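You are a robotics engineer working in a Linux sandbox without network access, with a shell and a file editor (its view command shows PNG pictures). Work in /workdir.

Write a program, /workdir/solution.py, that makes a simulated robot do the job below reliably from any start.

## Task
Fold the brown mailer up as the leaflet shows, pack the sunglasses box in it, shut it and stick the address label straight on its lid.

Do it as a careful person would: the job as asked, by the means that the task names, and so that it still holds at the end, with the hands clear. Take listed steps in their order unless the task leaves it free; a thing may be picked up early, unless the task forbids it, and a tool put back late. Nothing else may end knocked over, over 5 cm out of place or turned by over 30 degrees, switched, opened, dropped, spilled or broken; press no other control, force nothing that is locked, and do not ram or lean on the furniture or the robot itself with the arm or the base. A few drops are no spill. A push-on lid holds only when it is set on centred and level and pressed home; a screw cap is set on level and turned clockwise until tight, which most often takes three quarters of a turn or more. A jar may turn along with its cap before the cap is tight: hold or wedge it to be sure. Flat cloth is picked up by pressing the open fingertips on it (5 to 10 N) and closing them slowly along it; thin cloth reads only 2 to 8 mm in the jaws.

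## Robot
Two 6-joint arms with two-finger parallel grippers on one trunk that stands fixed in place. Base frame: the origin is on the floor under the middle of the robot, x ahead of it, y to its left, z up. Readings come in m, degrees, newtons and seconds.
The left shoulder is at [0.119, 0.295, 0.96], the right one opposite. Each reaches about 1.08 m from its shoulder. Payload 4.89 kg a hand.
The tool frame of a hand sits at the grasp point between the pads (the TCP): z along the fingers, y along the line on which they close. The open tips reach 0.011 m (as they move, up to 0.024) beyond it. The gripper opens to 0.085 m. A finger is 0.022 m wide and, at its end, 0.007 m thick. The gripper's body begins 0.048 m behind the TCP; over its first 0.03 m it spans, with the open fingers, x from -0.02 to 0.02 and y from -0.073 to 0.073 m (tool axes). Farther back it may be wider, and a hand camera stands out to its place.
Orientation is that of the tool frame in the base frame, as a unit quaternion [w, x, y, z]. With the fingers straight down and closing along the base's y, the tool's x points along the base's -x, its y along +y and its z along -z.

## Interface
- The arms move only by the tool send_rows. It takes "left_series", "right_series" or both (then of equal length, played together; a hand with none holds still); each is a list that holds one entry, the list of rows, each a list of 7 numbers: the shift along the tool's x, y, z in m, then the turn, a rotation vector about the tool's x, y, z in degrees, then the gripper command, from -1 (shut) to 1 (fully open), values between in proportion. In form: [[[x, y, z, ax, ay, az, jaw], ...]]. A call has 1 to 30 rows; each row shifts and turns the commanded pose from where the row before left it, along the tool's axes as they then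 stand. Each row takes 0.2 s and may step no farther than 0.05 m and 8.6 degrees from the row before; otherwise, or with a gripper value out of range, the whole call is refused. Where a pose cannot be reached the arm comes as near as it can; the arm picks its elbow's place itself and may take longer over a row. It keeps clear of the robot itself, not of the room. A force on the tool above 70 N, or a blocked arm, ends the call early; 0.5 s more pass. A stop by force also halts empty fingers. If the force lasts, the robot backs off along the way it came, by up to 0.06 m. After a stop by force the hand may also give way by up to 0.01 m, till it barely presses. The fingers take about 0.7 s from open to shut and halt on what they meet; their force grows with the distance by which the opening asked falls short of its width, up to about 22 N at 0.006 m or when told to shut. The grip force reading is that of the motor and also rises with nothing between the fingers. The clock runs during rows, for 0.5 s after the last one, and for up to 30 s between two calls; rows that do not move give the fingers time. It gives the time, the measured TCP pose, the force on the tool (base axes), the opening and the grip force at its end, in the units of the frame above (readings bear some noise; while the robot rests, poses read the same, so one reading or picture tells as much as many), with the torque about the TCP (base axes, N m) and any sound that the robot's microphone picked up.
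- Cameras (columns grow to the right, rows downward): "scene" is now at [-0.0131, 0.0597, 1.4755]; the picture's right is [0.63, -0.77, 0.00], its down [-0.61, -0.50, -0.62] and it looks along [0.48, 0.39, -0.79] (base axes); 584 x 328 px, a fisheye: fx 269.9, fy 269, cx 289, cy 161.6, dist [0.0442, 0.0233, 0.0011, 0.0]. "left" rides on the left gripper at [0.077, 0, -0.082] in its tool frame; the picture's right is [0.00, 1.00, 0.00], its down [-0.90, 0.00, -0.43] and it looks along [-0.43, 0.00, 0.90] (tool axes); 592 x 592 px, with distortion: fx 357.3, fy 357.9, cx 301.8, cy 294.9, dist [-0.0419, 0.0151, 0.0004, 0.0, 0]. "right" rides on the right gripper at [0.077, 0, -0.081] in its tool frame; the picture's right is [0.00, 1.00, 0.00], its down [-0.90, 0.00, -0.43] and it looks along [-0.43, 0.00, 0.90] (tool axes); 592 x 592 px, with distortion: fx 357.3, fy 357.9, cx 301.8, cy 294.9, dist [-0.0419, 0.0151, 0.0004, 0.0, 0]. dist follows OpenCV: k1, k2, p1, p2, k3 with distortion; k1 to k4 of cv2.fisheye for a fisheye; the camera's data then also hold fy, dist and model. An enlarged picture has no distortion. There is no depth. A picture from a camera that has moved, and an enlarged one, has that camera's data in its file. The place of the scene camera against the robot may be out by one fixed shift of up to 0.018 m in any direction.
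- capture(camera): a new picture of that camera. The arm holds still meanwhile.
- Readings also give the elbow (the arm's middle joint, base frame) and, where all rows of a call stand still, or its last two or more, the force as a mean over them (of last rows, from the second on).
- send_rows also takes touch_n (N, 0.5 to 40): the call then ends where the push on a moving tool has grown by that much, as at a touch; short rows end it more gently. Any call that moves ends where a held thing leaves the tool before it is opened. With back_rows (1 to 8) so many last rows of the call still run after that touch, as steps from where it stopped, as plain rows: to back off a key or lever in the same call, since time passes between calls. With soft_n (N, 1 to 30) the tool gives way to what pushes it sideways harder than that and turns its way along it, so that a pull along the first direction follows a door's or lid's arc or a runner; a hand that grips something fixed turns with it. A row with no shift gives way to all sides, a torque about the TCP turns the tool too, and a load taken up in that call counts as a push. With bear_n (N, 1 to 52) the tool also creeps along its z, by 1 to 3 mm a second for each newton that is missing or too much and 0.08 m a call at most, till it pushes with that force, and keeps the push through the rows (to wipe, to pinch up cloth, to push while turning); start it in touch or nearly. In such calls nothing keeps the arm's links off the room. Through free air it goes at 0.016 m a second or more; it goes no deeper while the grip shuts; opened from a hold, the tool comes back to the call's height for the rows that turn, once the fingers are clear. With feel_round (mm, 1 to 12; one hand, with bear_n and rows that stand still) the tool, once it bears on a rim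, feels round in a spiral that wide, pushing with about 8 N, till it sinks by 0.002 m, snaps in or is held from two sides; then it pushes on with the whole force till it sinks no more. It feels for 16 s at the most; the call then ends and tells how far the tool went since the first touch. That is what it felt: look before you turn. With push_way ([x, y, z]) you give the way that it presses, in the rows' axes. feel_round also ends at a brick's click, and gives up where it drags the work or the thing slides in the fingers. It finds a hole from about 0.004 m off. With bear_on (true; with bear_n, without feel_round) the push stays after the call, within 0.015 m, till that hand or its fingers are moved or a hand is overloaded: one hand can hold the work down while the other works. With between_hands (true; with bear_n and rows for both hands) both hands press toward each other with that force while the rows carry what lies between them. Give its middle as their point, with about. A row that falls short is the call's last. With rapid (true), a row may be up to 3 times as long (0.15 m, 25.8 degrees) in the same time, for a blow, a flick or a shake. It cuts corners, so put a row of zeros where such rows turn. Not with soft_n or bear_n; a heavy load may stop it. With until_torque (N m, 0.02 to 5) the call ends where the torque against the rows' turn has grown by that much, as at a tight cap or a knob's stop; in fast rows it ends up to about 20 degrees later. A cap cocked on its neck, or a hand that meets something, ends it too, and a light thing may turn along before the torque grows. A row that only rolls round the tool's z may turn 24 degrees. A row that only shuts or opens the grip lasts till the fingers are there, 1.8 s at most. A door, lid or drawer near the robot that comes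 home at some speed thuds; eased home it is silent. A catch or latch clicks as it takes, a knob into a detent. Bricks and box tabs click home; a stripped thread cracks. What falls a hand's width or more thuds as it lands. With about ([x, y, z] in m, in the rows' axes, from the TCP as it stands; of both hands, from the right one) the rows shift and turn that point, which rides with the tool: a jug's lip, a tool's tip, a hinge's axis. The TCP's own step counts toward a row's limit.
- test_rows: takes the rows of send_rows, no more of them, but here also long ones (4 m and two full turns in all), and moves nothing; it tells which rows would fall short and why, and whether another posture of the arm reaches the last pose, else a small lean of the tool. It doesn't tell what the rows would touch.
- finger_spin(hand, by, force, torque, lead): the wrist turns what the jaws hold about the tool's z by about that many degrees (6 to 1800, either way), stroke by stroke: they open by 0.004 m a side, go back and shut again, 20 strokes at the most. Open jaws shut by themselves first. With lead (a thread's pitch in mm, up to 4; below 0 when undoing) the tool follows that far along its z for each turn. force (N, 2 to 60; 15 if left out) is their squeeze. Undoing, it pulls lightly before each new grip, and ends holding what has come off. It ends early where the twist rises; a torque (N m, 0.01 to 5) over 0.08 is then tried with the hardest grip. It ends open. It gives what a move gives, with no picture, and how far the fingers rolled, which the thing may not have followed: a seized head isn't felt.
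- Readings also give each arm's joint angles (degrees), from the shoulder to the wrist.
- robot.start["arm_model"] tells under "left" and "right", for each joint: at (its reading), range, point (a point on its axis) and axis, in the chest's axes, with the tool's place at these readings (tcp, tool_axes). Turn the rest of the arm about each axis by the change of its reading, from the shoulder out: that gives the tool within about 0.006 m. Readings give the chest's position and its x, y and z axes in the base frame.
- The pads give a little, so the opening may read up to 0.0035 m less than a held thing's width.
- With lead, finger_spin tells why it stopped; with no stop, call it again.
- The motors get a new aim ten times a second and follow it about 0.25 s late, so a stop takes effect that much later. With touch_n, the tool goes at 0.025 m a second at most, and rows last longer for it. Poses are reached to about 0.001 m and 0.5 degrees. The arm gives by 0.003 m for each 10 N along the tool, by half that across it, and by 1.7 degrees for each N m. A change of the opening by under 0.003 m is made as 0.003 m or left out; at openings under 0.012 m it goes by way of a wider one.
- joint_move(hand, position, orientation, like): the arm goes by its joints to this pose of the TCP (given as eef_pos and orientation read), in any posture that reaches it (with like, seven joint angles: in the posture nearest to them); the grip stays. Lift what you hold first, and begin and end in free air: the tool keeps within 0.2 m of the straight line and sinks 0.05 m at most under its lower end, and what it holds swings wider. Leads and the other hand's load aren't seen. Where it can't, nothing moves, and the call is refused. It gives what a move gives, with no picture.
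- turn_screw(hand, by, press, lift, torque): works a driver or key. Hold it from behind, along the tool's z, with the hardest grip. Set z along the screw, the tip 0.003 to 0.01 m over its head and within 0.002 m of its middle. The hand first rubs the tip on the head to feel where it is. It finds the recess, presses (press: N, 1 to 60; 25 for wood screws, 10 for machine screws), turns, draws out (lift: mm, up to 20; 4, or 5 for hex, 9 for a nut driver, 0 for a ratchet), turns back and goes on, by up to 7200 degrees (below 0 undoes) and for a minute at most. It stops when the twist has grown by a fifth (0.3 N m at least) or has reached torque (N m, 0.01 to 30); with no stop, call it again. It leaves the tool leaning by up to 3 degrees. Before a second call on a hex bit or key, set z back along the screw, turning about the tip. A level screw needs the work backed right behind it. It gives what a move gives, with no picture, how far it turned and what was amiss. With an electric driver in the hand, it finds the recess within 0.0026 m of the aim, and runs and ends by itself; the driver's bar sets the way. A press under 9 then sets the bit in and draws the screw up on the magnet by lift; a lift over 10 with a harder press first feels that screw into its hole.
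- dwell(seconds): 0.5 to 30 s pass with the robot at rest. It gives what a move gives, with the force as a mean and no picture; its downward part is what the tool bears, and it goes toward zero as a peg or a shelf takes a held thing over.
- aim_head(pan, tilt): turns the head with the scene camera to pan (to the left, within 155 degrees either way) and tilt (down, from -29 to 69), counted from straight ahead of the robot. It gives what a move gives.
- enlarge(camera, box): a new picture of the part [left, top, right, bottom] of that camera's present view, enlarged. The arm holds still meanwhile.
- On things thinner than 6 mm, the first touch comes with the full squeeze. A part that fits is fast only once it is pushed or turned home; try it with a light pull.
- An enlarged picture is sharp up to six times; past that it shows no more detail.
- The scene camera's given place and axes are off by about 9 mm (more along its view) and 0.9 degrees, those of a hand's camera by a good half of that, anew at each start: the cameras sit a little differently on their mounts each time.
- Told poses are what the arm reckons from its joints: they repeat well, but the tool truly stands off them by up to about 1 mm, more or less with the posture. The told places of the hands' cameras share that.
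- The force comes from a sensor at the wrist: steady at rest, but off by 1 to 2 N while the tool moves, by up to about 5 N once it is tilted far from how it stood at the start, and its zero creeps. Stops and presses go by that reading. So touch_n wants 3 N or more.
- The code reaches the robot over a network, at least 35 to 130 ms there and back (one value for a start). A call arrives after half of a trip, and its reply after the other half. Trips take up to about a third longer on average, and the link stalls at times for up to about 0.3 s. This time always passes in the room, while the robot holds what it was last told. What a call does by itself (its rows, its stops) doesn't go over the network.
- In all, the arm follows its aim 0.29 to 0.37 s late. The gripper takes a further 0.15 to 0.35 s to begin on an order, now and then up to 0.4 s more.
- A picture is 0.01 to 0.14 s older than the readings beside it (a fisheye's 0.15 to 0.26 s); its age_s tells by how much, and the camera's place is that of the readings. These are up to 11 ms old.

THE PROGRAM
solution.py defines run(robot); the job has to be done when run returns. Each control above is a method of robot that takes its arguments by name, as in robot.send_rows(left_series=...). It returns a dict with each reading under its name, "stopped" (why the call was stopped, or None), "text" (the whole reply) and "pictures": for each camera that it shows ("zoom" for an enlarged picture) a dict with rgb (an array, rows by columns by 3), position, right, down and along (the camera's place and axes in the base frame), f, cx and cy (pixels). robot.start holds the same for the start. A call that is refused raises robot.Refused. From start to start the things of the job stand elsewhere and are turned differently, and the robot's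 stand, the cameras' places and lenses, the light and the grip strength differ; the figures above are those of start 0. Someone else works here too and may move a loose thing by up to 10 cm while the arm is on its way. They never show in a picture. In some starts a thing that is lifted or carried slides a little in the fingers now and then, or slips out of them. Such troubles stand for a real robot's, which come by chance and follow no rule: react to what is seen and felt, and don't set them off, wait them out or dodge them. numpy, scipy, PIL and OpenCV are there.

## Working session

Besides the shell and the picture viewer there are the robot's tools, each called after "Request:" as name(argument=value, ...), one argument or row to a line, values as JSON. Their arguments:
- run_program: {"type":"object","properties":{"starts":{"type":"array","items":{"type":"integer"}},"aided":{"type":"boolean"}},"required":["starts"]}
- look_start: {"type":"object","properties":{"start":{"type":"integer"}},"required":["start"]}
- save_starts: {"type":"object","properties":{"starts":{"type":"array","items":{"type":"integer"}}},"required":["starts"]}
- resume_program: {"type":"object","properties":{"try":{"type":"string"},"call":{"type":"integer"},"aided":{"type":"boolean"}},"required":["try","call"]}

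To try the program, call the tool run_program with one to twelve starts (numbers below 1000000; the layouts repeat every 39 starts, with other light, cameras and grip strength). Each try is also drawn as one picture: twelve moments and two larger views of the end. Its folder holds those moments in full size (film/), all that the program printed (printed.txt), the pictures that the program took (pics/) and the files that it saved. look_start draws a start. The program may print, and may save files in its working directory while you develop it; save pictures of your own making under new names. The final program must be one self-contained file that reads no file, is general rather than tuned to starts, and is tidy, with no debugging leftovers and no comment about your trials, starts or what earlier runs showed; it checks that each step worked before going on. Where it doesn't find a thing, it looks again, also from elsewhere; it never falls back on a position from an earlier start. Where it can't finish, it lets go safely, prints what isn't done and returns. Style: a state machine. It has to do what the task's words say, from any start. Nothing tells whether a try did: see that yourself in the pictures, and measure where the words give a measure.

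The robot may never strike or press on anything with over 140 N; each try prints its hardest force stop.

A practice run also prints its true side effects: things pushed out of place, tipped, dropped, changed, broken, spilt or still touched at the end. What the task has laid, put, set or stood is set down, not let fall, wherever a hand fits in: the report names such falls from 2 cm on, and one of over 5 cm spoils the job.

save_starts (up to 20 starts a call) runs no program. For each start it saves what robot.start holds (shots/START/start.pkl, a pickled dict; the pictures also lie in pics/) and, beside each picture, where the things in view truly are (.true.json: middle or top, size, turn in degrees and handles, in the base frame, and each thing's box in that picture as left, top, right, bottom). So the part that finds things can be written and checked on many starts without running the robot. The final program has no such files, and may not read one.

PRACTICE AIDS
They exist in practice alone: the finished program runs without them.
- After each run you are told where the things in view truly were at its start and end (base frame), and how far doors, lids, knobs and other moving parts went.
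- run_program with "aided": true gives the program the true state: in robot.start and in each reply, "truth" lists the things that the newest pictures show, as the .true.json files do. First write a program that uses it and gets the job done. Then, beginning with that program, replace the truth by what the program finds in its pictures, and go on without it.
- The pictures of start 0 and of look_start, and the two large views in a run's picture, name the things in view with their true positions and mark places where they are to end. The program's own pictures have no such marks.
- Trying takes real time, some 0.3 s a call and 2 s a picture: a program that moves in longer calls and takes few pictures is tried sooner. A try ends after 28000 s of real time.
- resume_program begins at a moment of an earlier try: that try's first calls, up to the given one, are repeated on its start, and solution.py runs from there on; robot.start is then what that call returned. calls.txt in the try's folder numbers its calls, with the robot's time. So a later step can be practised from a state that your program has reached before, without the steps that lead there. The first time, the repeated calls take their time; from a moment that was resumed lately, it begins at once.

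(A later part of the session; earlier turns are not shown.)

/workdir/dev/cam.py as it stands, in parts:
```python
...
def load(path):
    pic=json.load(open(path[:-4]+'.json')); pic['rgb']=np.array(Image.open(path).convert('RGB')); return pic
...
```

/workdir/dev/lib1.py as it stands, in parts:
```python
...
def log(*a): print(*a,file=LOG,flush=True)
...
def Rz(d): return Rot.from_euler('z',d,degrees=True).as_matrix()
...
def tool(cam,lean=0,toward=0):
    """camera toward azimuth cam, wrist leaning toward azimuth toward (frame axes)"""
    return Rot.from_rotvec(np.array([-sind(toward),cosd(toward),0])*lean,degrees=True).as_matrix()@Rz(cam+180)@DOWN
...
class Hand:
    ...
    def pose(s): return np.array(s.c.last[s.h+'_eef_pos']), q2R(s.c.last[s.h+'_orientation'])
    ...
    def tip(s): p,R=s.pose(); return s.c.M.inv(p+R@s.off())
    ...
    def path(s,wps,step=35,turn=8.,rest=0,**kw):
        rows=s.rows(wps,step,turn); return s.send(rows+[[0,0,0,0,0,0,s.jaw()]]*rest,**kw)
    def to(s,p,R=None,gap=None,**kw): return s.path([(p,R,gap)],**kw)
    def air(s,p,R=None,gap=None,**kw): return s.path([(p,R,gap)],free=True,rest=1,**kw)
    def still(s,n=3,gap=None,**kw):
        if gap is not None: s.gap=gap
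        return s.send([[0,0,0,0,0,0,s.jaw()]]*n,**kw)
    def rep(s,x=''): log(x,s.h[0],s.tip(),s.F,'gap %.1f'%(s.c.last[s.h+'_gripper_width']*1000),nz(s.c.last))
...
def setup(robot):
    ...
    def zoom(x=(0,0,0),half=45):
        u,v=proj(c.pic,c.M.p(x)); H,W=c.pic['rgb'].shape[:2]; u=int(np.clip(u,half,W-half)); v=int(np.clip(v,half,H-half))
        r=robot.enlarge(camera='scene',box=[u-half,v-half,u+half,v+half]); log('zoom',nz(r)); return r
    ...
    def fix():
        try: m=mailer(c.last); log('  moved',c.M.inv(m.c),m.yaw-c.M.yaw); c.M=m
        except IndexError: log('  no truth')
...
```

```bash
cd /workdir; ls; ls dev; cat dev/lib1.py
```

```text
dev
pics
runs
shots
solution.py
start0
cam.py
kin.py
lib0.py
lib1.py
tb.pkl
import numpy as np, json, pickle
from scipy.spatial.transform import Rotation as Rot
np.set_printoptions(precision=1, suppress=True, linewidth=200)
LOG=open('log.txt','w')
def log(*a): print(*a,file=LOG,flush=True)
def q2R(q): return Rot.from_quat([q[1],q[2],q[3],q[0]]).as_matrix()
def R2q(R):
    x,y,z,w=Rot.from_matrix(R).as_quat(); return [float(w),float(x),float(y),float(z)]
def Rz(d): return Rot.from_euler('z',d,degrees=True).as_matrix()
def Ry(d): return Rot.from_euler('y',d,degrees=True).as_matrix()
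def Rx(d): return Rot.from_euler('x',d,degrees=True).as_matrix()
DOWN=np.diag([-1.,1,-1])
def sind(a): return np.sin(np.radians(a))
def cosd(a): return np.cos(np.radians(a))
def tipz(gap): return -32.6+np.sqrt(57.2**2-(gap/2-5.5)**2)
def tool(cam,lean=0,toward=0):
    """camera toward azimuth cam, wrist leaning toward azimuth toward (frame axes)"""
    return Rot.from_rotvec(np.array([-sind(toward),cosd(toward),0])*lean,degrees=True).as_matrix()@Rz(cam+180)@DOWN
class Frame:
    def __init__(s,c,yaw): s.c=np.array([c[0],c[1],0.74]); s.yaw=yaw; s.R=Rz(yaw)
    def p(s,x): return s.c+s.R@np.array(x,float)/1000
    def inv(s,p): return s.R.T@(np.array(p)-s.c)*1000
class Ctx: pass
class Hand:
    def __init__(s,c,h):
        s.c=c; s.h=h; s.gap=min(85,c.last[h+'_gripper_width']*1000); s.cmd=s.pose(); s.n=1; s.finger=0
    def pose(s): return np.array(s.c.last[s.h+'_eef_pos']), q2R(s.c.last[s.h+'_orientation'])
    @property
    def F(s): return s.c.M.R.T@np.array(s.c.last[s.h+'_ft_force'])
    def off(s,gap=None): 
        gap=s.gap if gap is None else gap
        return np.array([0,s.finger*gap/2,tipz(gap)])/1000
    def tip(s): p,R=s.pose(); return s.c.M.inv(p+R@s.off())
    def jaw(s): return float(np.clip(s.gap/42.5-1,-1,1))
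    def rows(s,wps,step,turn):
        M=s.c.M; p0,R0=s.cmd; out=[]
        for w in wps:
            R=M.R@w[1] if len(w)>1 and w[1] is not None else R0
            g0=s.gap; g1=w[2] if len(w)>2 and w[2] is not None else g0
            t0=p0+R0@s.off(); t1=M.p(w[0])
            rv=Rot.from_matrix(R0.T@R).as_rotvec(degrees=True); Ra=R0
            n=max(1,int(np.ceil(max(np.linalg.norm(t1-t0)*1000/step,np.linalg.norm(rv)/turn))))
            for i in range(1,n+1):
                s.gap=g0+(g1-g0)*i/n
                Rn=Ra@Rot.from_rotvec(rv*i/n,degrees=True).as_matrix(); pn=t0+(t1-t0)*i/n-Rn@s.off()
                out.append([*map(float,R0.T@(pn-p0)),*map(float,rv/n),s.jaw()]); p0,R0=pn,Rn
        s.cmd=(p0,R0); return out
    def send(s,rows,free=False,**kw):
        c=s.c
        if 'push_way' in kw: kw['push_way']=list(map(float,s.pose()[1].T@c.M.R@np.array(kw['push_way'],float)))
        for i in range(0,len(rows),30):
            c.last=c.r.send_rows(**{s.h+'_series':[rows[i:i+30]]},**kw)
            x=[l[:170] for l in c.last['text'].split('\n') if 'reach' in l or 'sound' in l or 'click' in l]
            if x: log('  !',x)
            if c.last['stopped'] or 'out of reach' in c.last['text']:
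                if 'touch_n' not in kw: log('  stop:',(c.last['stopped'] or '')[:150])
                s.cmd=s.pose(); s.n=0; return False
        if 'bear_n' in kw: s.cmd=s.pose(); s.n=0
        elif free:
            s.n+=1; g=1/min(s.n,4); p,R=s.pose(); p0,R0=s.cmd
            s.cmd=(p0+g*(p-p0),R0@Rot.from_rotvec(g*Rot.from_matrix(R0.T@R).as_rotvec()).as_matrix())
        return True
    def path(s,wps,step=35,turn=8.,rest=0,**kw):
        rows=s.rows(wps,step,turn); return s.send(rows+[[0,0,0,0,0,0,s.jaw()]]*rest,**kw)
    def to(s,p,R=None,gap=None,**kw): return s.path([(p,R,gap)],**kw)
    def air(s,p,R=None,gap=None,**kw): return s.path([(p,R,gap)],free=True,rest=1,**kw)
    def still(s,n=3,gap=None,**kw):
        if gap is not None: s.gap=gap
        return s.send([[0,0,0,0,0,0,s.jaw()]]*n,**kw)
    def rep(s,x=''): log(x,s.h[0],s.tip(),s.F,'gap %.1f'%(s.c.last[s.h+'_gripper_width']*1000),nz(s.c.last))
    def pin(s,u,v,R,n=30,gap=0,high=110,via=None):
        s.finger=0
        s.air(via if via is not None else (u,v,high),R,gap); s.air((u,v,22),R); s.to((u,v,-5),step=4,touch_n=5)
        s.still(8,bear_n=n,bear_on=True,push_way=(0,0,-1))
    def use(s,R,d):
        """take the finger that lies toward d as the working one"""
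        s.finger=np.sign(R[:,1]@np.array(d,float))
def angles(r): return {t['name'][13:]:t['now'] for t in r.get('truth',[]) if 'now' in t}
def nz(r): return ' '.join('%s=%.1f'%(''.join(x[0] if x not in('lid','wing') else x for x in k.split()),v) for k,v in sorted(angles(r).items()) if abs(v)>0.5)
def mailer(r):
    t=[t for t in r['truth'] if t['name']=='brown mailer'][0]; return Frame(t['centre'],t['yaw'])
def proj(pic,P):
    d=np.array(P)-pic['position']; x,y,z=d@pic['right'],d@pic['down'],d@pic['along']
    r=np.hypot(x,y); th=np.arctan2(r,z); k=pic['dist']; td=th*(1+k[0]*th**2+k[1]*th**4) if pic['model']=='fisheye' else r/z
    return pic['cx']+pic['f']*x/r*td, pic['cy']+pic['f']*y/r*td
def setup(robot):
    c=Ctx(); c.r=robot; c.last=robot.start; c.pic=robot.start['pictures'].get('scene') or robot.capture(camera='scene')['pictures']['scene']
    c.L=Hand(c,'left'); c.R=Hand(c,'right')
    c.M=mailer(robot.start if any(t['name']=='brown mailer' for t in robot.start.get('truth',[])) else robot.capture(camera='scene'))
    def zoom(x=(0,0,0),half=45):
        u,v=proj(c.pic,c.M.p(x)); H,W=c.pic['rgb'].shape[:2]; u=int(np.clip(u,half,W-half)); v=int(np.clip(v,half,H-half))
        r=robot.enlarge(camera='scene',box=[u-half,v-half,u+half,v+half]); log('zoom',nz(r)); return r
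    c.zoom=zoom
    def fix():
        try: m=mailer(c.last); log('  moved',c.M.inv(m.c),m.yaw-c.M.yaw); c.M=m
        except IndexError: log('  no truth')
    c.fix=fix
    return c
def pry(H,hinge,d,L,amax,n,lean=8,flip=False,gap=85,eff=None):
    """d: azimuth from the hinge to the free edge"""
    e=np.array([cosd(d),sind(d),0]); h=np.array([*hinge,0.]); R=tool(d+(-90 if flip else 90),lean,d); H.use(R,e)
    H.air(h+e*(L+8)+[0,0,90],R,gap); H.air(h+e*(L+8)+[0,0,6]); H.to(h+e*(L+6)+[0,0,-0.3],step=3)
    H.still(12,bear_n=n,push_way=-e); H.rep('edge')
    t=H.tip(); r=eff or L
    H.path([(t-e*r*(1-cosd(a))+[0,0,r*sind(a)],) for a in np.linspace(0,amax,13)[1:]],bear_n=n,push_way=-e*cosd(amax/2)-[0,0,sind(amax/2)]); H.rep('pried')
    t=H.tip(); H.air(t+e*20+[0,0,5]); H.rep('let go')
```

```bash
cd /workdir; cat dev/kin.py dev/cam.py; ls runs; ls shots/8 shots/8/pics; cat shots/8/pics/*scene.true.json | head -150
```

```text
import numpy as np, pickle
from scipy.spatial.transform import Rotation as Rot
AM=pickle.load(open('/workdir/shots/0/start.pkl','rb'))['arm_model']
IDX=[0,1,3,4,5,6]
def rod(a,t):
    K=np.array([[0,-a[2],a[1]],[a[2],0,-a[0]],[-a[1],a[0],0]]); return np.eye(3)+np.sin(t)*K+(1-np.cos(t))*K@K
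class Arm:
    def __init__(s,h,am=AM):
        m=am[h]; s.h=h
        s.at=np.array(m['at'])[IDX]; s.rng=np.array(m['range'])[IDX]
        s.pt=np.array(m['point'])[IDX]+[0,0,.96]; ax=np.array(m['axis'])[IDX]; s.ax=ax/np.linalg.norm(ax,axis=1)[:,None]
        s.tcp=np.array(m['tcp'])+[0,0,.96]; s.R=Rot.from_matrix(np.array(m['tool_axes']).T).as_matrix()
    def fk(s,q):
        R=np.eye(3); t=np.zeros(3); P=[];A=[]
        for i in range(6):
            P.append(R@s.pt[i]+t); A.append(R@s.ax[i])
            Ri=rod(s.ax[i],np.radians(q[i]-s.at[i])); t=t+R@(s.pt[i]-Ri@s.pt[i]); R=R@Ri
        return R@s.tcp+t,R@s.R,np.array(P),np.array(A)
    def ik(s,p,R,q0,it=40):
        q=np.array(q0,float)
        for _ in range(it):
            pc,Rc,P,A=s.fk(q)
            e=np.r_[p-pc,0.3*Rot.from_matrix(R@Rc.T).as_rotvec()]
            n=np.linalg.norm(e)
            if n<2e-5: break
            if n>0.1: e*=0.1/n
            J=np.vstack([np.cross(A,pc-P).T,0.3*A.T])
            q=np.clip(q+np.degrees(J.T@np.linalg.solve(J@J.T+1e-5*np.eye(6),e)),s.rng[:,0],s.rng[:,1])
        return q,n
HOME={'left':[0,10,100,110,90,0],'right':[0,10,100,110,90,0]}
if __name__=='__main__':
    np.set_printoptions(precision=4,suppress=True)
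    a=Arm('left'); p,R,P,A=a.fk([30.9,47.9,96.7,166.8,61.7,40.5]); print(p,Rot.from_matrix(R).as_quat(),P)
    a=Arm('right'); p,R,P,A=a.fk([-22.1,-37.3,158.6,150.1,80.6,-59.3]); print(p,Rot.from_matrix(R).as_quat(),P)
import numpy as np, cv2, json, pickle
from PIL import Image
def project(pic, P):
    P=np.asarray(P,float); d=P-np.array(pic['position'])
    x=d@np.array(pic['right']); y=d@np.array(pic['down']); z=d@np.array(pic['along'])
    f=pic['f']; fy=pic.get('fy',f); m=pic.get('model'); k=pic.get('dist')
    if m=='fisheye':
        r=np.hypot(x,y)+1e-12; th=np.arctan2(r,z); t2=th*th
        td=th*(1+k[0]*t2+k[1]*t2**2+k[2]*t2**3+k[3]*t2**4); a=x/r*td; b=y/r*td
        bad=th>1.45
    else:
        bad=z<1e-3; z=np.maximum(z,1e-3); a=x/z; b=y/z
        if k is not None:
            r2=a*a+b*b; bad=bad|(r2>2.2); s=1+k[0]*r2+k[1]*r2**2+k[4]*r2**3
            a,b=a*s+2*k[2]*a*b+k[3]*(r2+2*a*a), b*s+k[2]*(r2+2*b*b)+2*k[3]*a*b
    uv=np.stack([pic['cx']+f*a, pic['cy']+fy*b],-1)
    uv[bad]=-1e4
    return uv
def load(path):
    pic=json.load(open(path[:-4]+'.json')); pic['rgb']=np.array(Image.open(path).convert('RGB')); return pic
def rect(pic, c, ex, ey, w, h, res):
    # picture of plane: columns along ex, rows along -ey
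    us=(np.arange(int(w/res))+.5)*res-w/2; vs=h/2-(np.arange(int(h/res))+.5)*res
    U,V=np.meshgrid(us,vs)
    P=np.array(c)+U[...,None]*np.array(ex)+V[...,None]*np.array(ey)
    uv=project(pic,P).astype(np.float32)
    return cv2.remap(pic['rgb'],uv[...,0],uv[...,1],cv2.INTER_LINEAR)
003_start9
004_start9
005_start2
006_start8
007_start8
008_start8
009_start8
010_start8
011_start8
012_start8
013_start8
shots/8:
pics
start.pkl

shots/8/pics:
000_left.json
000_left.png
000_left.true.json
000_right.json
000_right.png
000_right.true.json
000_scene.json
000_scene.png
000_scene.true.json
{"time_s": 0.0, "things": [{"name": "brown mailer", "centre": [0.677, -0.15, 0.741], "size": [0.196, 0.118, 0.003], "yaw": -100.0, "tilt": 0, "foot_top_z": [0.74, 0.743], "box": [249, 153, 304, 181]}, {"name": "sunglasses box", "centre": [0.575, -0.433, 0.758], "size": [0.155, 0.054, 0.036], "yaw": -67.0, "tilt": 0, "foot_top_z": [0.74, 0.776], "box": [336, 151, 374, 184]}, {"name": "brown mailer inside", "top": [0.681, -0.151, 0.743], "size": [0.152, 0.091], "yaw": -100.0}, {"name": "address label", "centre": [0.786, -0.449, 0.815], "size": [0.1, 0.1, 0.0], "yaw": -65.0, "tilt": 0, "foot_top_z": [0.814, 0.816], "box": [321, 110, 354, 132]}, {"name": "brown mailer left front ear", "centre": [0.61, -0.016, 0.741], "handles": [[0.617, 0.004, 0.741]], "moves": "turns", "axis": [0.99, -0.17, 0.0], "pivot": [0.603, -0.041, 0.741], "now": -0.0, "shut_open": [90.0, 0.0], "box": [235, 182, 250, 195]}, {"name": "brown mailer left wall top", "centre": [0.705, 0.012, 0.741], "moves": "turns", "axis": [0.99, -0.17, 0.0], "pivot": [0.705, 0.009, 0.741], "now": 0.0, "shut_open": [90.0, 0.0]}, {"name": "brown mailer left outer wall", "centre": [0.699, -0.022, 0.741], "moves": "turns", "axis": [0.99, -0.17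, 0.0], "pivot": [0.694, -0.053, 0.741], "now": -0.0, "shut_open": [90.0, 0.0], "box": [231, 158, 249, 183]}, {"name": "ear grip", "centre": [0.663, 0.143, 0.764], "size": [0.008, 0.012, 0.03], "yaw": -90.0, "tilt": 0, "foot_top_z": [0.749, 0.779]}, {"name": "brown mailer left inner wall", "centre": [0.711, 0.046, 0.741], "handles": [[0.715, 0.069, 0.741]], "moves": "turns", "axis": [0.99, -0.17, 0.0], "pivot": [0.706, 0.015, 0.741], "now": 0.0, "shut_open": [90.0, 0.0], "box": [213, 160, 232, 183]}, {"name": "brow pad", "centre": [0.593, 0.143, 0.754], "size": [0.044, 0.008, 0.011], "yaw": -90.0, "tilt": 0, "foot_top_z": [0.749, 0.76], "box": [192, 196, 206, 203]}, {"name": "side shield", "centre": [0.737, 0.143, 0.772], "size": [0.003, 0.021, 0.041], "yaw": -90.0, "tilt": 0, "foot_top_z": [0.751, 0.792]}, {"name": "brown mailer front wall", "centre": [0.588, -0.135, 0.741], "moves": "turns", "axis": [0.17, 0.99, 0.0], "pivot": [0.619, -0.14, 0.741], "now": 0.0, "shut_open": [90.0, 0.0], "box": [250, 176, 305, 195]}, {"name": "left sport temple", "centre": [0.816, 0.149, 0.816], "size": [0.012, 0.015, 0.13], "yaw": -90.0, "tilt": 3, "foot_top_z": [0.751, 0.881]}, {"name": "brown mailer left back ear", "centre": [0.786, -0.046, 0.741], "handles": [[0.785, -0.025, 0.741]], "moves": "turns", "axis": [0.99, -0.17, 0.0], "pivot": [0.783, -0.072, 0.741], "now": 0.0, "shut_open": [90.0, 0.0], "box": [236, 148, 250, 159]}, {"name": "ear grip", "centre": [0.663, 0.229, 0.764], "size": [0.008, 0.012, 0.03], "yaw": -90.0, "tilt": 0, "foot_top_z": [0.749, 0.779]}, {"name": "brow pad", "centre": [0.593, 0.229, 0.754], "size": [0.044, 0.008, 0.011], "yaw": -90.0, "tilt": 0, "foot_top_z": [0.749, 0.76], "box": [169, 201, 182, 207]}]}
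```

View /workdir/start0/pics/000_scene.png

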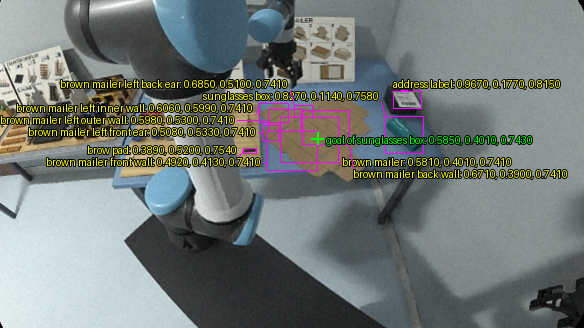

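```bash
cd /workdir; ls pics runs/012_start8 runs/012_start8/* | head -80; cat solution.py | tail -40
```

```text
runs/012_start8/calls.txt
runs/012_start8/film.png
runs/012_start8/log.txt
runs/012_start8/printed.txt
runs/012_start8/solution.py

pics:

runs/012_start8:
calls.txt
film
film.png
log.txt
pics
printed.txt
solution.py

runs/012_start8/film:
00_0s.png
01_12s.png
02_17s.png
03_31s.png
04_44s.png
05_51s.png
06_67s.png
07_75s.png
08_93s.png
09_127s.png
10_148s.png
11_167s.png

runs/012_start8/pics:
000_left.json
000_left.png
000_right.json
000_right.png
000_scene.json
000_scene.png
006_zoom.json
006_zoom.png
046_zoom.json
046_zoom.png
    d=np.array(P)-pic['position']; x,y,z=d@pic['right'],d@pic['down'],d@pic['along']
    r=np.hypot(x,y); th=np.arctan2(r,z); k=pic['dist']; td=th*(1+k[0]*th**2+k[1]*th**4) if pic['model']=='fisheye' else r/z
    return pic['cx']+pic['f']*x/r*td, pic['cy']+pic['f']*y/r*td
def setup(robot):
    c=Ctx(); c.r=robot; c.last=robot.start; c.pic=robot.start['pictures'].get('scene') or robot.capture(camera='scene')['pictures']['scene']
    c.L=Hand(c,'left'); c.R=Hand(c,'right')
    c.M=mailer(robot.start if any(t['name']=='brown mailer' for t in robot.start.get('truth',[])) else robot.capture(camera='scene'))
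    def zoom(x=(0,0,0),half=45):
        u,v=proj(c.pic,c.M.p(x)); H,W=c.pic['rgb'].shape[:2]; u=int(np.clip(u,half,W-half)); v=int(np.clip(v,half,H-half))
        r=robot.enlarge(camera='scene',box=[u-half,v-half,u+half,v+half]); log('zoom',nz(r)); return r
    c.zoom=zoom
    def fix():
        try: m=mailer(c.last); log('  moved',c.M.inv(m.c),m.yaw-c.M.yaw); c.M=m
        except IndexError: log('  no truth')
    c.fix=fix
    return c
def pry(H,hinge,d,L,amax,n,lean=8,flip=False,gap=85,eff=None):
    """d: azimuth from the hinge to the free edge"""
    e=np.array([cosd(d),sind(d),0]); h=np.array([*hinge,0.]); R=tool(d+(-90 if flip else 90),lean,d); H.use(R,e)
    H.air(h+e*(L+8)+[0,0,90],R,gap); H.air(h+e*(L+8)+[0,0,6]); H.to(h+e*(L+6)+[0,0,-0.3],step=3)
    H.still(12,bear_n=n,push_way=-e); H.rep('edge')
    t=H.tip(); r=eff or L
    H.path([(t-e*r*(1-cosd(a))+[0,0,r*sind(a)],) for a in np.linspace(0,amax,13)[1:]],bear_n=n,push_way=-e*cosd(amax/2)-[0,0,sind(amax/2)]); H.rep('pried')
    t=H.tip(); H.air(t+e*20+[0,0,5]); H.rep('let go')
def run(robot):
    c=setup(robot); L,R=c.L,c.R
    L.air(L.tip()+[0,5,15]); L.pin(-10,42,tool(240,40,150),via=(-10,42,30)); c.zoom(); c.fix()
    Q=tool(0,10,0)
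    R.air((40,-120,25),Q)
    for pts in ([(40,-33,35)],[(40,-25,28)],[(40,-25,30),(40,-18,18)],[(40,-25,30),(40,-16,11)],[(40,-25,30),(40,-16,5)],[(40,-25,30),(40,-16,5)]):
        R.path([((40,-70,45),),((40,-45,42),)]+[(p,) for p in pts],step=6,rest=3); R.rep()
        if abs(R.F).max()>30: break
        R.path([((40,-25,32),),((40,-45,42),),((40,-70,45),),((40,-110,40),)],step=12,rest=3,free=True); R.rep('   rel')
    c.zoom()
    R.path([((40,-70,45),),((40,-45,42),)]+[(p,) for p in pts],step=6,rest=3); R.rep()
    c.zoom()
    c.last=robot.dwell(seconds=30); R.rep()
    R.path([((40,-25,32),),((40,-45,42),),((40,-70,45),),((40,-110,40),)],step=12,rest=3,free=True); R.rep('   rel')
    c.last=robot.dwell(seconds=30); R.rep()
    c.last=robot.dwell(seconds=30); R.rep()
```

View /workdir/runs/012_start8/film.png

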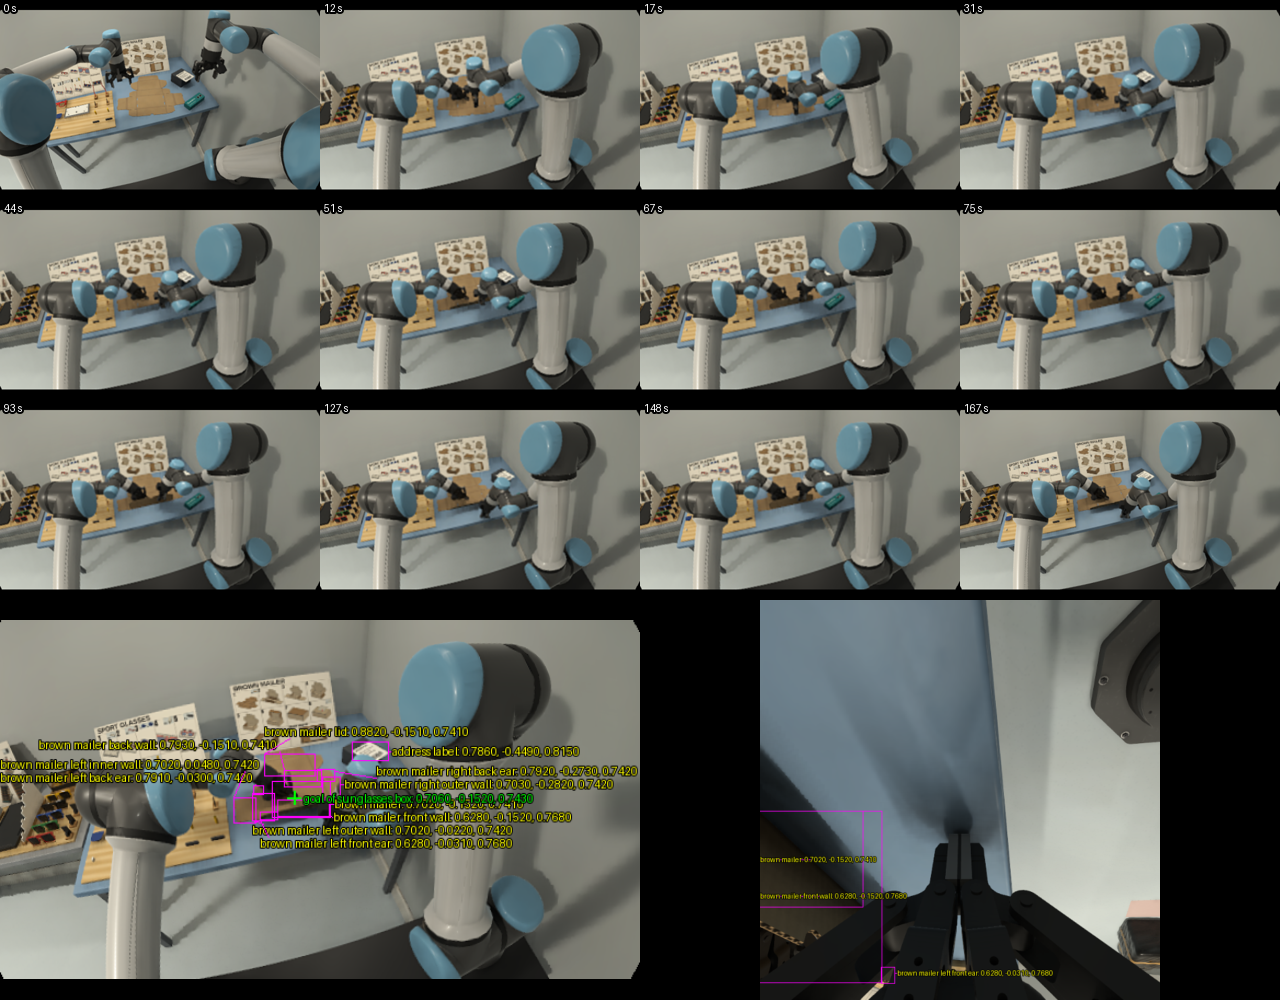

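```bash
cd /workdir; ls runs/003_start9/pics runs/004_start9/pics runs/005_start2/pics; python -c "
import pickle
s=pickle.load(open('shots/8/start.pkl','rb')); print(s.keys()); print(s['text'][:3000])"
```

```text
runs/003_start9/pics:
000_left.json
000_left.png
000_right.json
000_right.png
000_scene.json
000_scene.png
001_scene.json
001_scene.png
002_zoom.json
002_zoom.png
003_zoom.json
003_zoom.png
004_zoom.json
004_zoom.png

runs/004_start9/pics:
000_left.json
000_left.png
000_right.json
000_right.png
000_scene.json
000_scene.png
002_left.json
002_left.png
004_scene.json
004_scene.png
005_zoom.json
005_zoom.png
006_zoom.json
006_zoom.png
007_zoom.json
007_zoom.png
008_zoom.json
008_zoom.png
009_zoom.json
009_zoom.png
011_left.json
011_left.png
013_left.json
013_left.png

runs/005_start2/pics:
000_left.json
000_left.png
000_right.json
000_right.png
000_scene.json
000_scene.png
009_zoom.json
009_zoom.png
013_zoom.json
013_zoom.png
016_zoom.json
016_zoom.png
020_zoom.json
020_zoom.png
023_zoom.json
023_zoom.png
026_zoom.json
026_zoom.png
030_zoom.json
030_zoom.png
dict_keys(['stopped', 'text', 'time', 'left_eef_pos', 'left_orientation', 'left_ft_force', 'left_ft_torque', 'left_gripper_width', 'left_finger_force', 'left_joint angles', 'left_elbow', 'right_eef_pos', 'right_orientation', 'right_ft_force', 'right_ft_torque', 'right_gripper_width', 'right_finger_force', 'right_joint angles', 'right_elbow', 'chest position', 'chest axes', 'head pan, tilt', 'pictures', 'arm_model'])
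time: 0.0
left_eef_pos: [0.6284, 0.0135, 0.9781]
left_orientation: [0.0, 0.0, 1.0, 0.0]
left_ft_force: [0.0, 0.0, 0.0]
left_ft_torque: [0.0, 0.0, 0.0]
left_gripper_width: 0.0851
left_finger_force: 0.1
left_joint angles: [24.5, 29.5, 0.0, 76.7, 106.3, 90.0, 24.5]
left_elbow: [0.2481, 0.327, 1.3298]
right_eef_pos: [0.4274, -0.3627, 1.0838]
right_orientation: [0.001, 0.0, 1.0, 0.0]
right_ft_force: [0.0, 0.0, 0.0]
right_ft_torque: [0.0, 0.0, 0.0]
right_gripper_width: 0.0851
right_finger_force: 0.1
right_joint angles: [-12.3, -19.8, 0.0, 114.8, 95.1, 90.0, -12.3]
right_elbow: [-0.079, -0.3819, 1.3601]
chest position: [0.0002, 0.0, 0.9599]
chest axes: [[1.0, 0.0, 0.0], [0.0, 1.0, 0.0], [0.0, 0.0, 1.0]]
head pan, tilt: [-16.5, 46.1]
```

```bash
cd /workdir; python -c "
from PIL import Image
ims=[Image.open('runs/004_start9/pics/'+n) for n in ['011_left.png','013_left.png']]
W=sum(i.width for i in ims); H=max(i.height for i in ims)
o=Image.new('RGB',(W,H)); x=0
for i in ims: o.paste(i,(x,0)); x+=i.width
o.save('/tmp/a.png')
ims=[Image.open('runs/004_start9/pics/'+n) for n in ['005_zoom.png','006_zoom.png','007_zoom.png','008_zoom.png']]
o=Image.new('RGB',(584*2,584*2))
for k,i in enumerate(ims): o.paste(i,(584*(k%2),584*(k//2)))
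o.save('/tmp/b.png')
"
```

```text
(no output)
```

View /tmp/b.png

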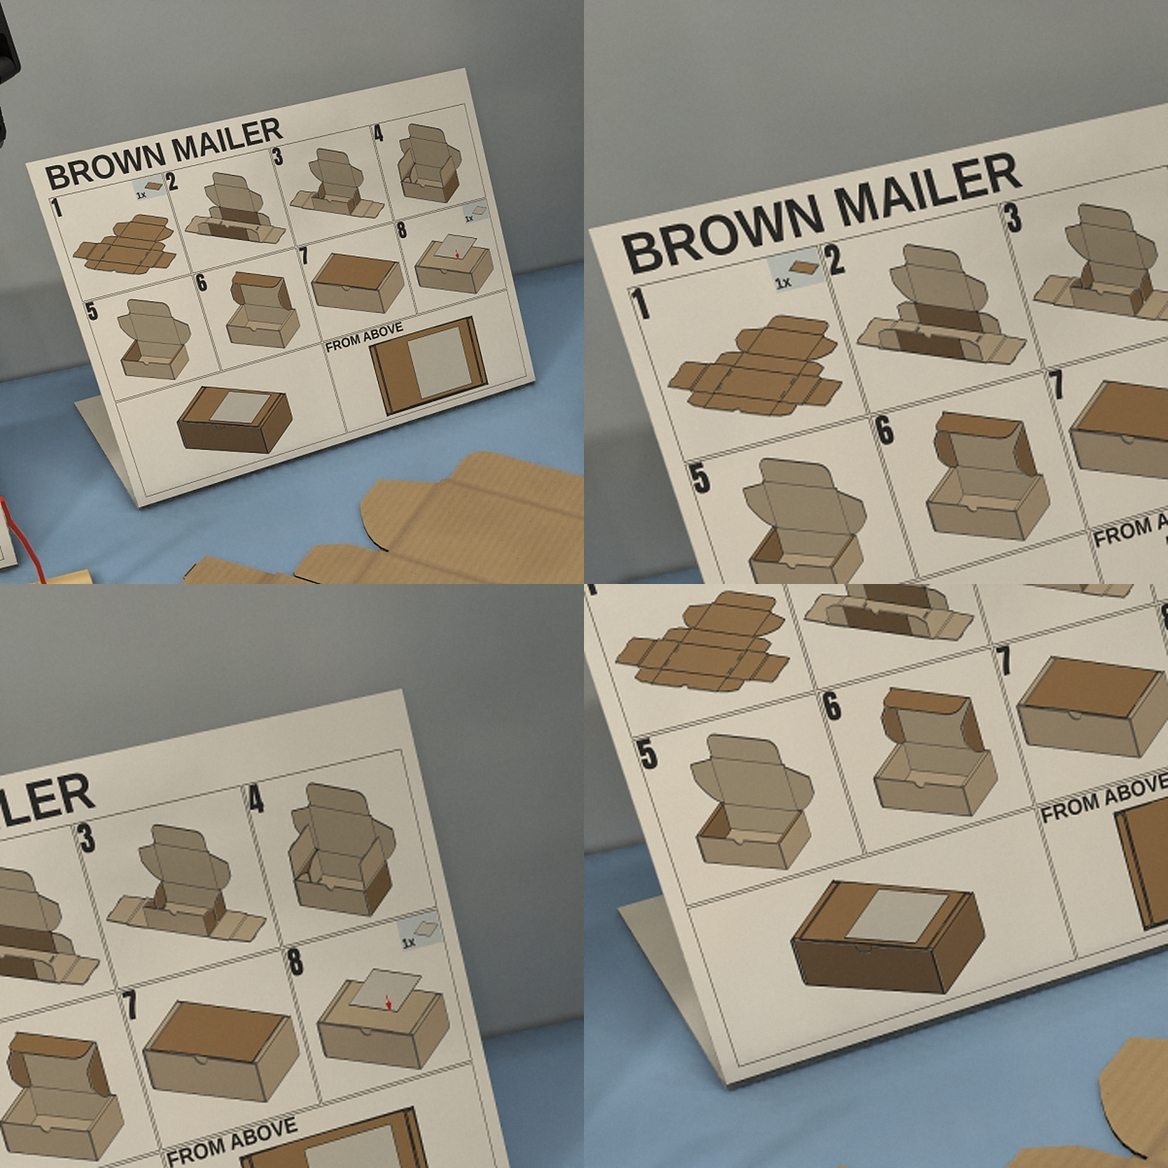

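```bash
cd /workdir
cat dev/lib1.py > solution.py; cat >> solution.py <<'EOF'
def run(robot):
    c=setup(robot); L,R=c.L,c.R
    L.air(L.tip()+[-150,-100,60])
    for (u,v,cam,N) in ((0,0,0,15),(0,0,0,6),(130,0,0,12),(0,90,270,12)):
        Q=tool(cam)
        R.air((u,v,90),Q,85); R.air((u,v,14),Q); R.to((u,v,-5),step=4,touch_n=4); R.rep('touch')
        R.still(5,bear_n=N); R.rep('bear'); c.zoom(); c.fix()
        t=R.tip(); Q0=c.M.R.T@R.pose()[1]
        R.path([(t,Rz(20)@Q0)],turn=3,bear_n=N); R.rep('turned'); log(c.last['right_ft_torque']); c.fix()
        t=R.tip(); Q0=c.M.R.T@R.pose()[1]
        R.path([(t,Rz(-20)@Q0)],turn=3,bear_n=N); R.rep('turned'); log(c.last['right_ft_torque']); c.fix()
        t=R.tip()
        R.path([(t+[0,-20,0],)],step=4,bear_n=N); R.rep('shift'); c.fix()
        R.air(R.tip()+[0,0,80]); c.fix()
EOF
```

```text
(no output)
```

Request:
run_program(
  starts=[8],
  aided=true,
)

```text
start 8: the program ran to its end; ended at 58 s after 37 calls; force stops 0; side effects: none; picture: runs/014_start8/film.png
truly, at the start (base frame, m): brown mailer middle [0.677, -0.15, 0.741], turned -100.0 degrees; sunglasses box middle [0.575, -0.433, 0.758], turned -67.0 degrees; brown mailer inside top [0.681, -0.151, 0.743], turned -100.0 degrees; address label middle [0.786, -0.449, 0.815], turned -65.0 degrees; brown mailer left front ear middle [0.61, -0.016, 0.741], turned to -0.0 degrees (shut 90.0, open 0.0); brown mailer left wall top middle [0.705, 0.012, 0.741], turned to 0.0 degrees (shut 90.0, open 0.0); brown mailer left outer wall middle [0.699, -0.022, 0.741], turned to -0.0 degrees (shut 90.0, open 0.0); ear grip middle [0.663, 0.143, 0.764], turned -90.0 degrees; brown mailer left inner wall middle [0.711, 0.046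, 0.741], turned to 0.0 degrees (shut 90.0, open 0.0); brow pad middle [0.593, 0.143, 0.754], turned -90.0 degrees; side shield middle [0.737, 0.143, 0.772], turned -90.0 degrees; brown mailer front wall middle [0.588, -0.135, 0.741], turned to 0.0 degrees (shut 90.0, open 0.0); left sport temple middle [0.816, 0.149, 0.816], turned -90.0 degrees; brown mailer left back ear middle [0.786, -0.046, 0.741], turned to 0.0 degrees (shut 90.0, open 0.0); ear grip middle [0.663, 0.229, 0.764], turned -90.0 degrees; brow pad middle [0.593, 0.229, 0.754], turned -90.0 degrees
truly, at the end (base frame, m): brown mailer middle [0.608, -0.145, 0.742], turned -93.0 degrees; sunglasses box middle [0.56, -0.441, 0.758], turned -54.0 degrees; brown mailer inside top [0.612, -0.146, 0.743], turned -93.0 degrees; brown mailer back wall middle [0.699, -0.151, 0.741], turned to -0.0 degrees (shut 90.0, open 0.0); brown mailer lid middle [0.787, -0.156, 0.742], turned to 0.0 degrees (shut 90.0, open 0.0); brown mailer right back ear middle [0.69, -0.271, 0.742], turned to 0.0 degrees (shut 90.0, open 0.0); brown mailer left back ear middle [0.704, -0.03, 0.742], turned to 0.0 degrees (shut 90.0, open 0.0); brown mailer right lid wing middle [0.782, -0.266, 0.742], turned to 0.1 degrees (shut 90.0, open 0.0); brown mailer left lid wing middle [0.794, -0.046, 0.742], turned to 0.0 degrees (shut 90.0, open 0.0); brown mailer right outer wall middle [0.601, -0.275, 0.742], turned to 0.0 degrees (shut 90.0, open 0.0); brown mailer left outer wall middle [0.616, -0.016, 0.742], turned to 0.0 degrees (shut 90.0, open 0.0); brown mailer tuck flap middle [0.873, -0.161, 0.742], turned to 0.0 degrees (shut 90.0, open 0.0); brown mailer front wall middle [0.518, -0.14, 0.742], turned to 0.0 degrees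 (shut 90.0, open 0.0); brown mailer right wall top middle [0.599, -0.31, 0.742], turned to 0.2 degrees (shut 90.0, open 0.0); brown mailer left wall top middle [0.618, 0.019, 0.742], turned to 0.0 degrees (shut 90.0, open 0.0); brown mailer right front ear middle [0.512, -0.261, 0.742], turned to 0.0 degrees (shut 90.0, open 0.0)
truly, parts that move: brown mailer left front ear turns from 90 (shut) to 0 (open) degrees: -0 at the start, -0 to -0 on the way, 0 at the end; brown mailer left wall top turns from 90 (shut) to 0 (open) degrees: 0 at the start, 0 to 0 on the way, 0 at the end; brown mailer left outer wall turns from 90 (shut) to 0 (open) degrees: -0 at the start, -0 to 0.1 on the way, 0 at the end; brown mailer left inner wall turns from 90 (shut) to 0 (open) degrees: 0 at the start, 0 to 0 on the way, -0 at the end; brown mailer front wall turns from 90 (shut) to 0 (open) degrees: 0 at the start, 0 to 0 on the way, 0 at the end; brown mailer left back ear turns from 90 (shut) to 0 (open) degrees: 0 at the start, 0 to 0 on the way, 0 at the end; brown mailer back wall turns from 90 (shut) to 0 (open) degrees: -0 at the start, -0 to -0 on the way, -0 at the end; brown mailer right outer wall turns from 90 (shut) to 0 (open) degrees: -0 at the start, -0 to -0 on the way, 0 at the end
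```

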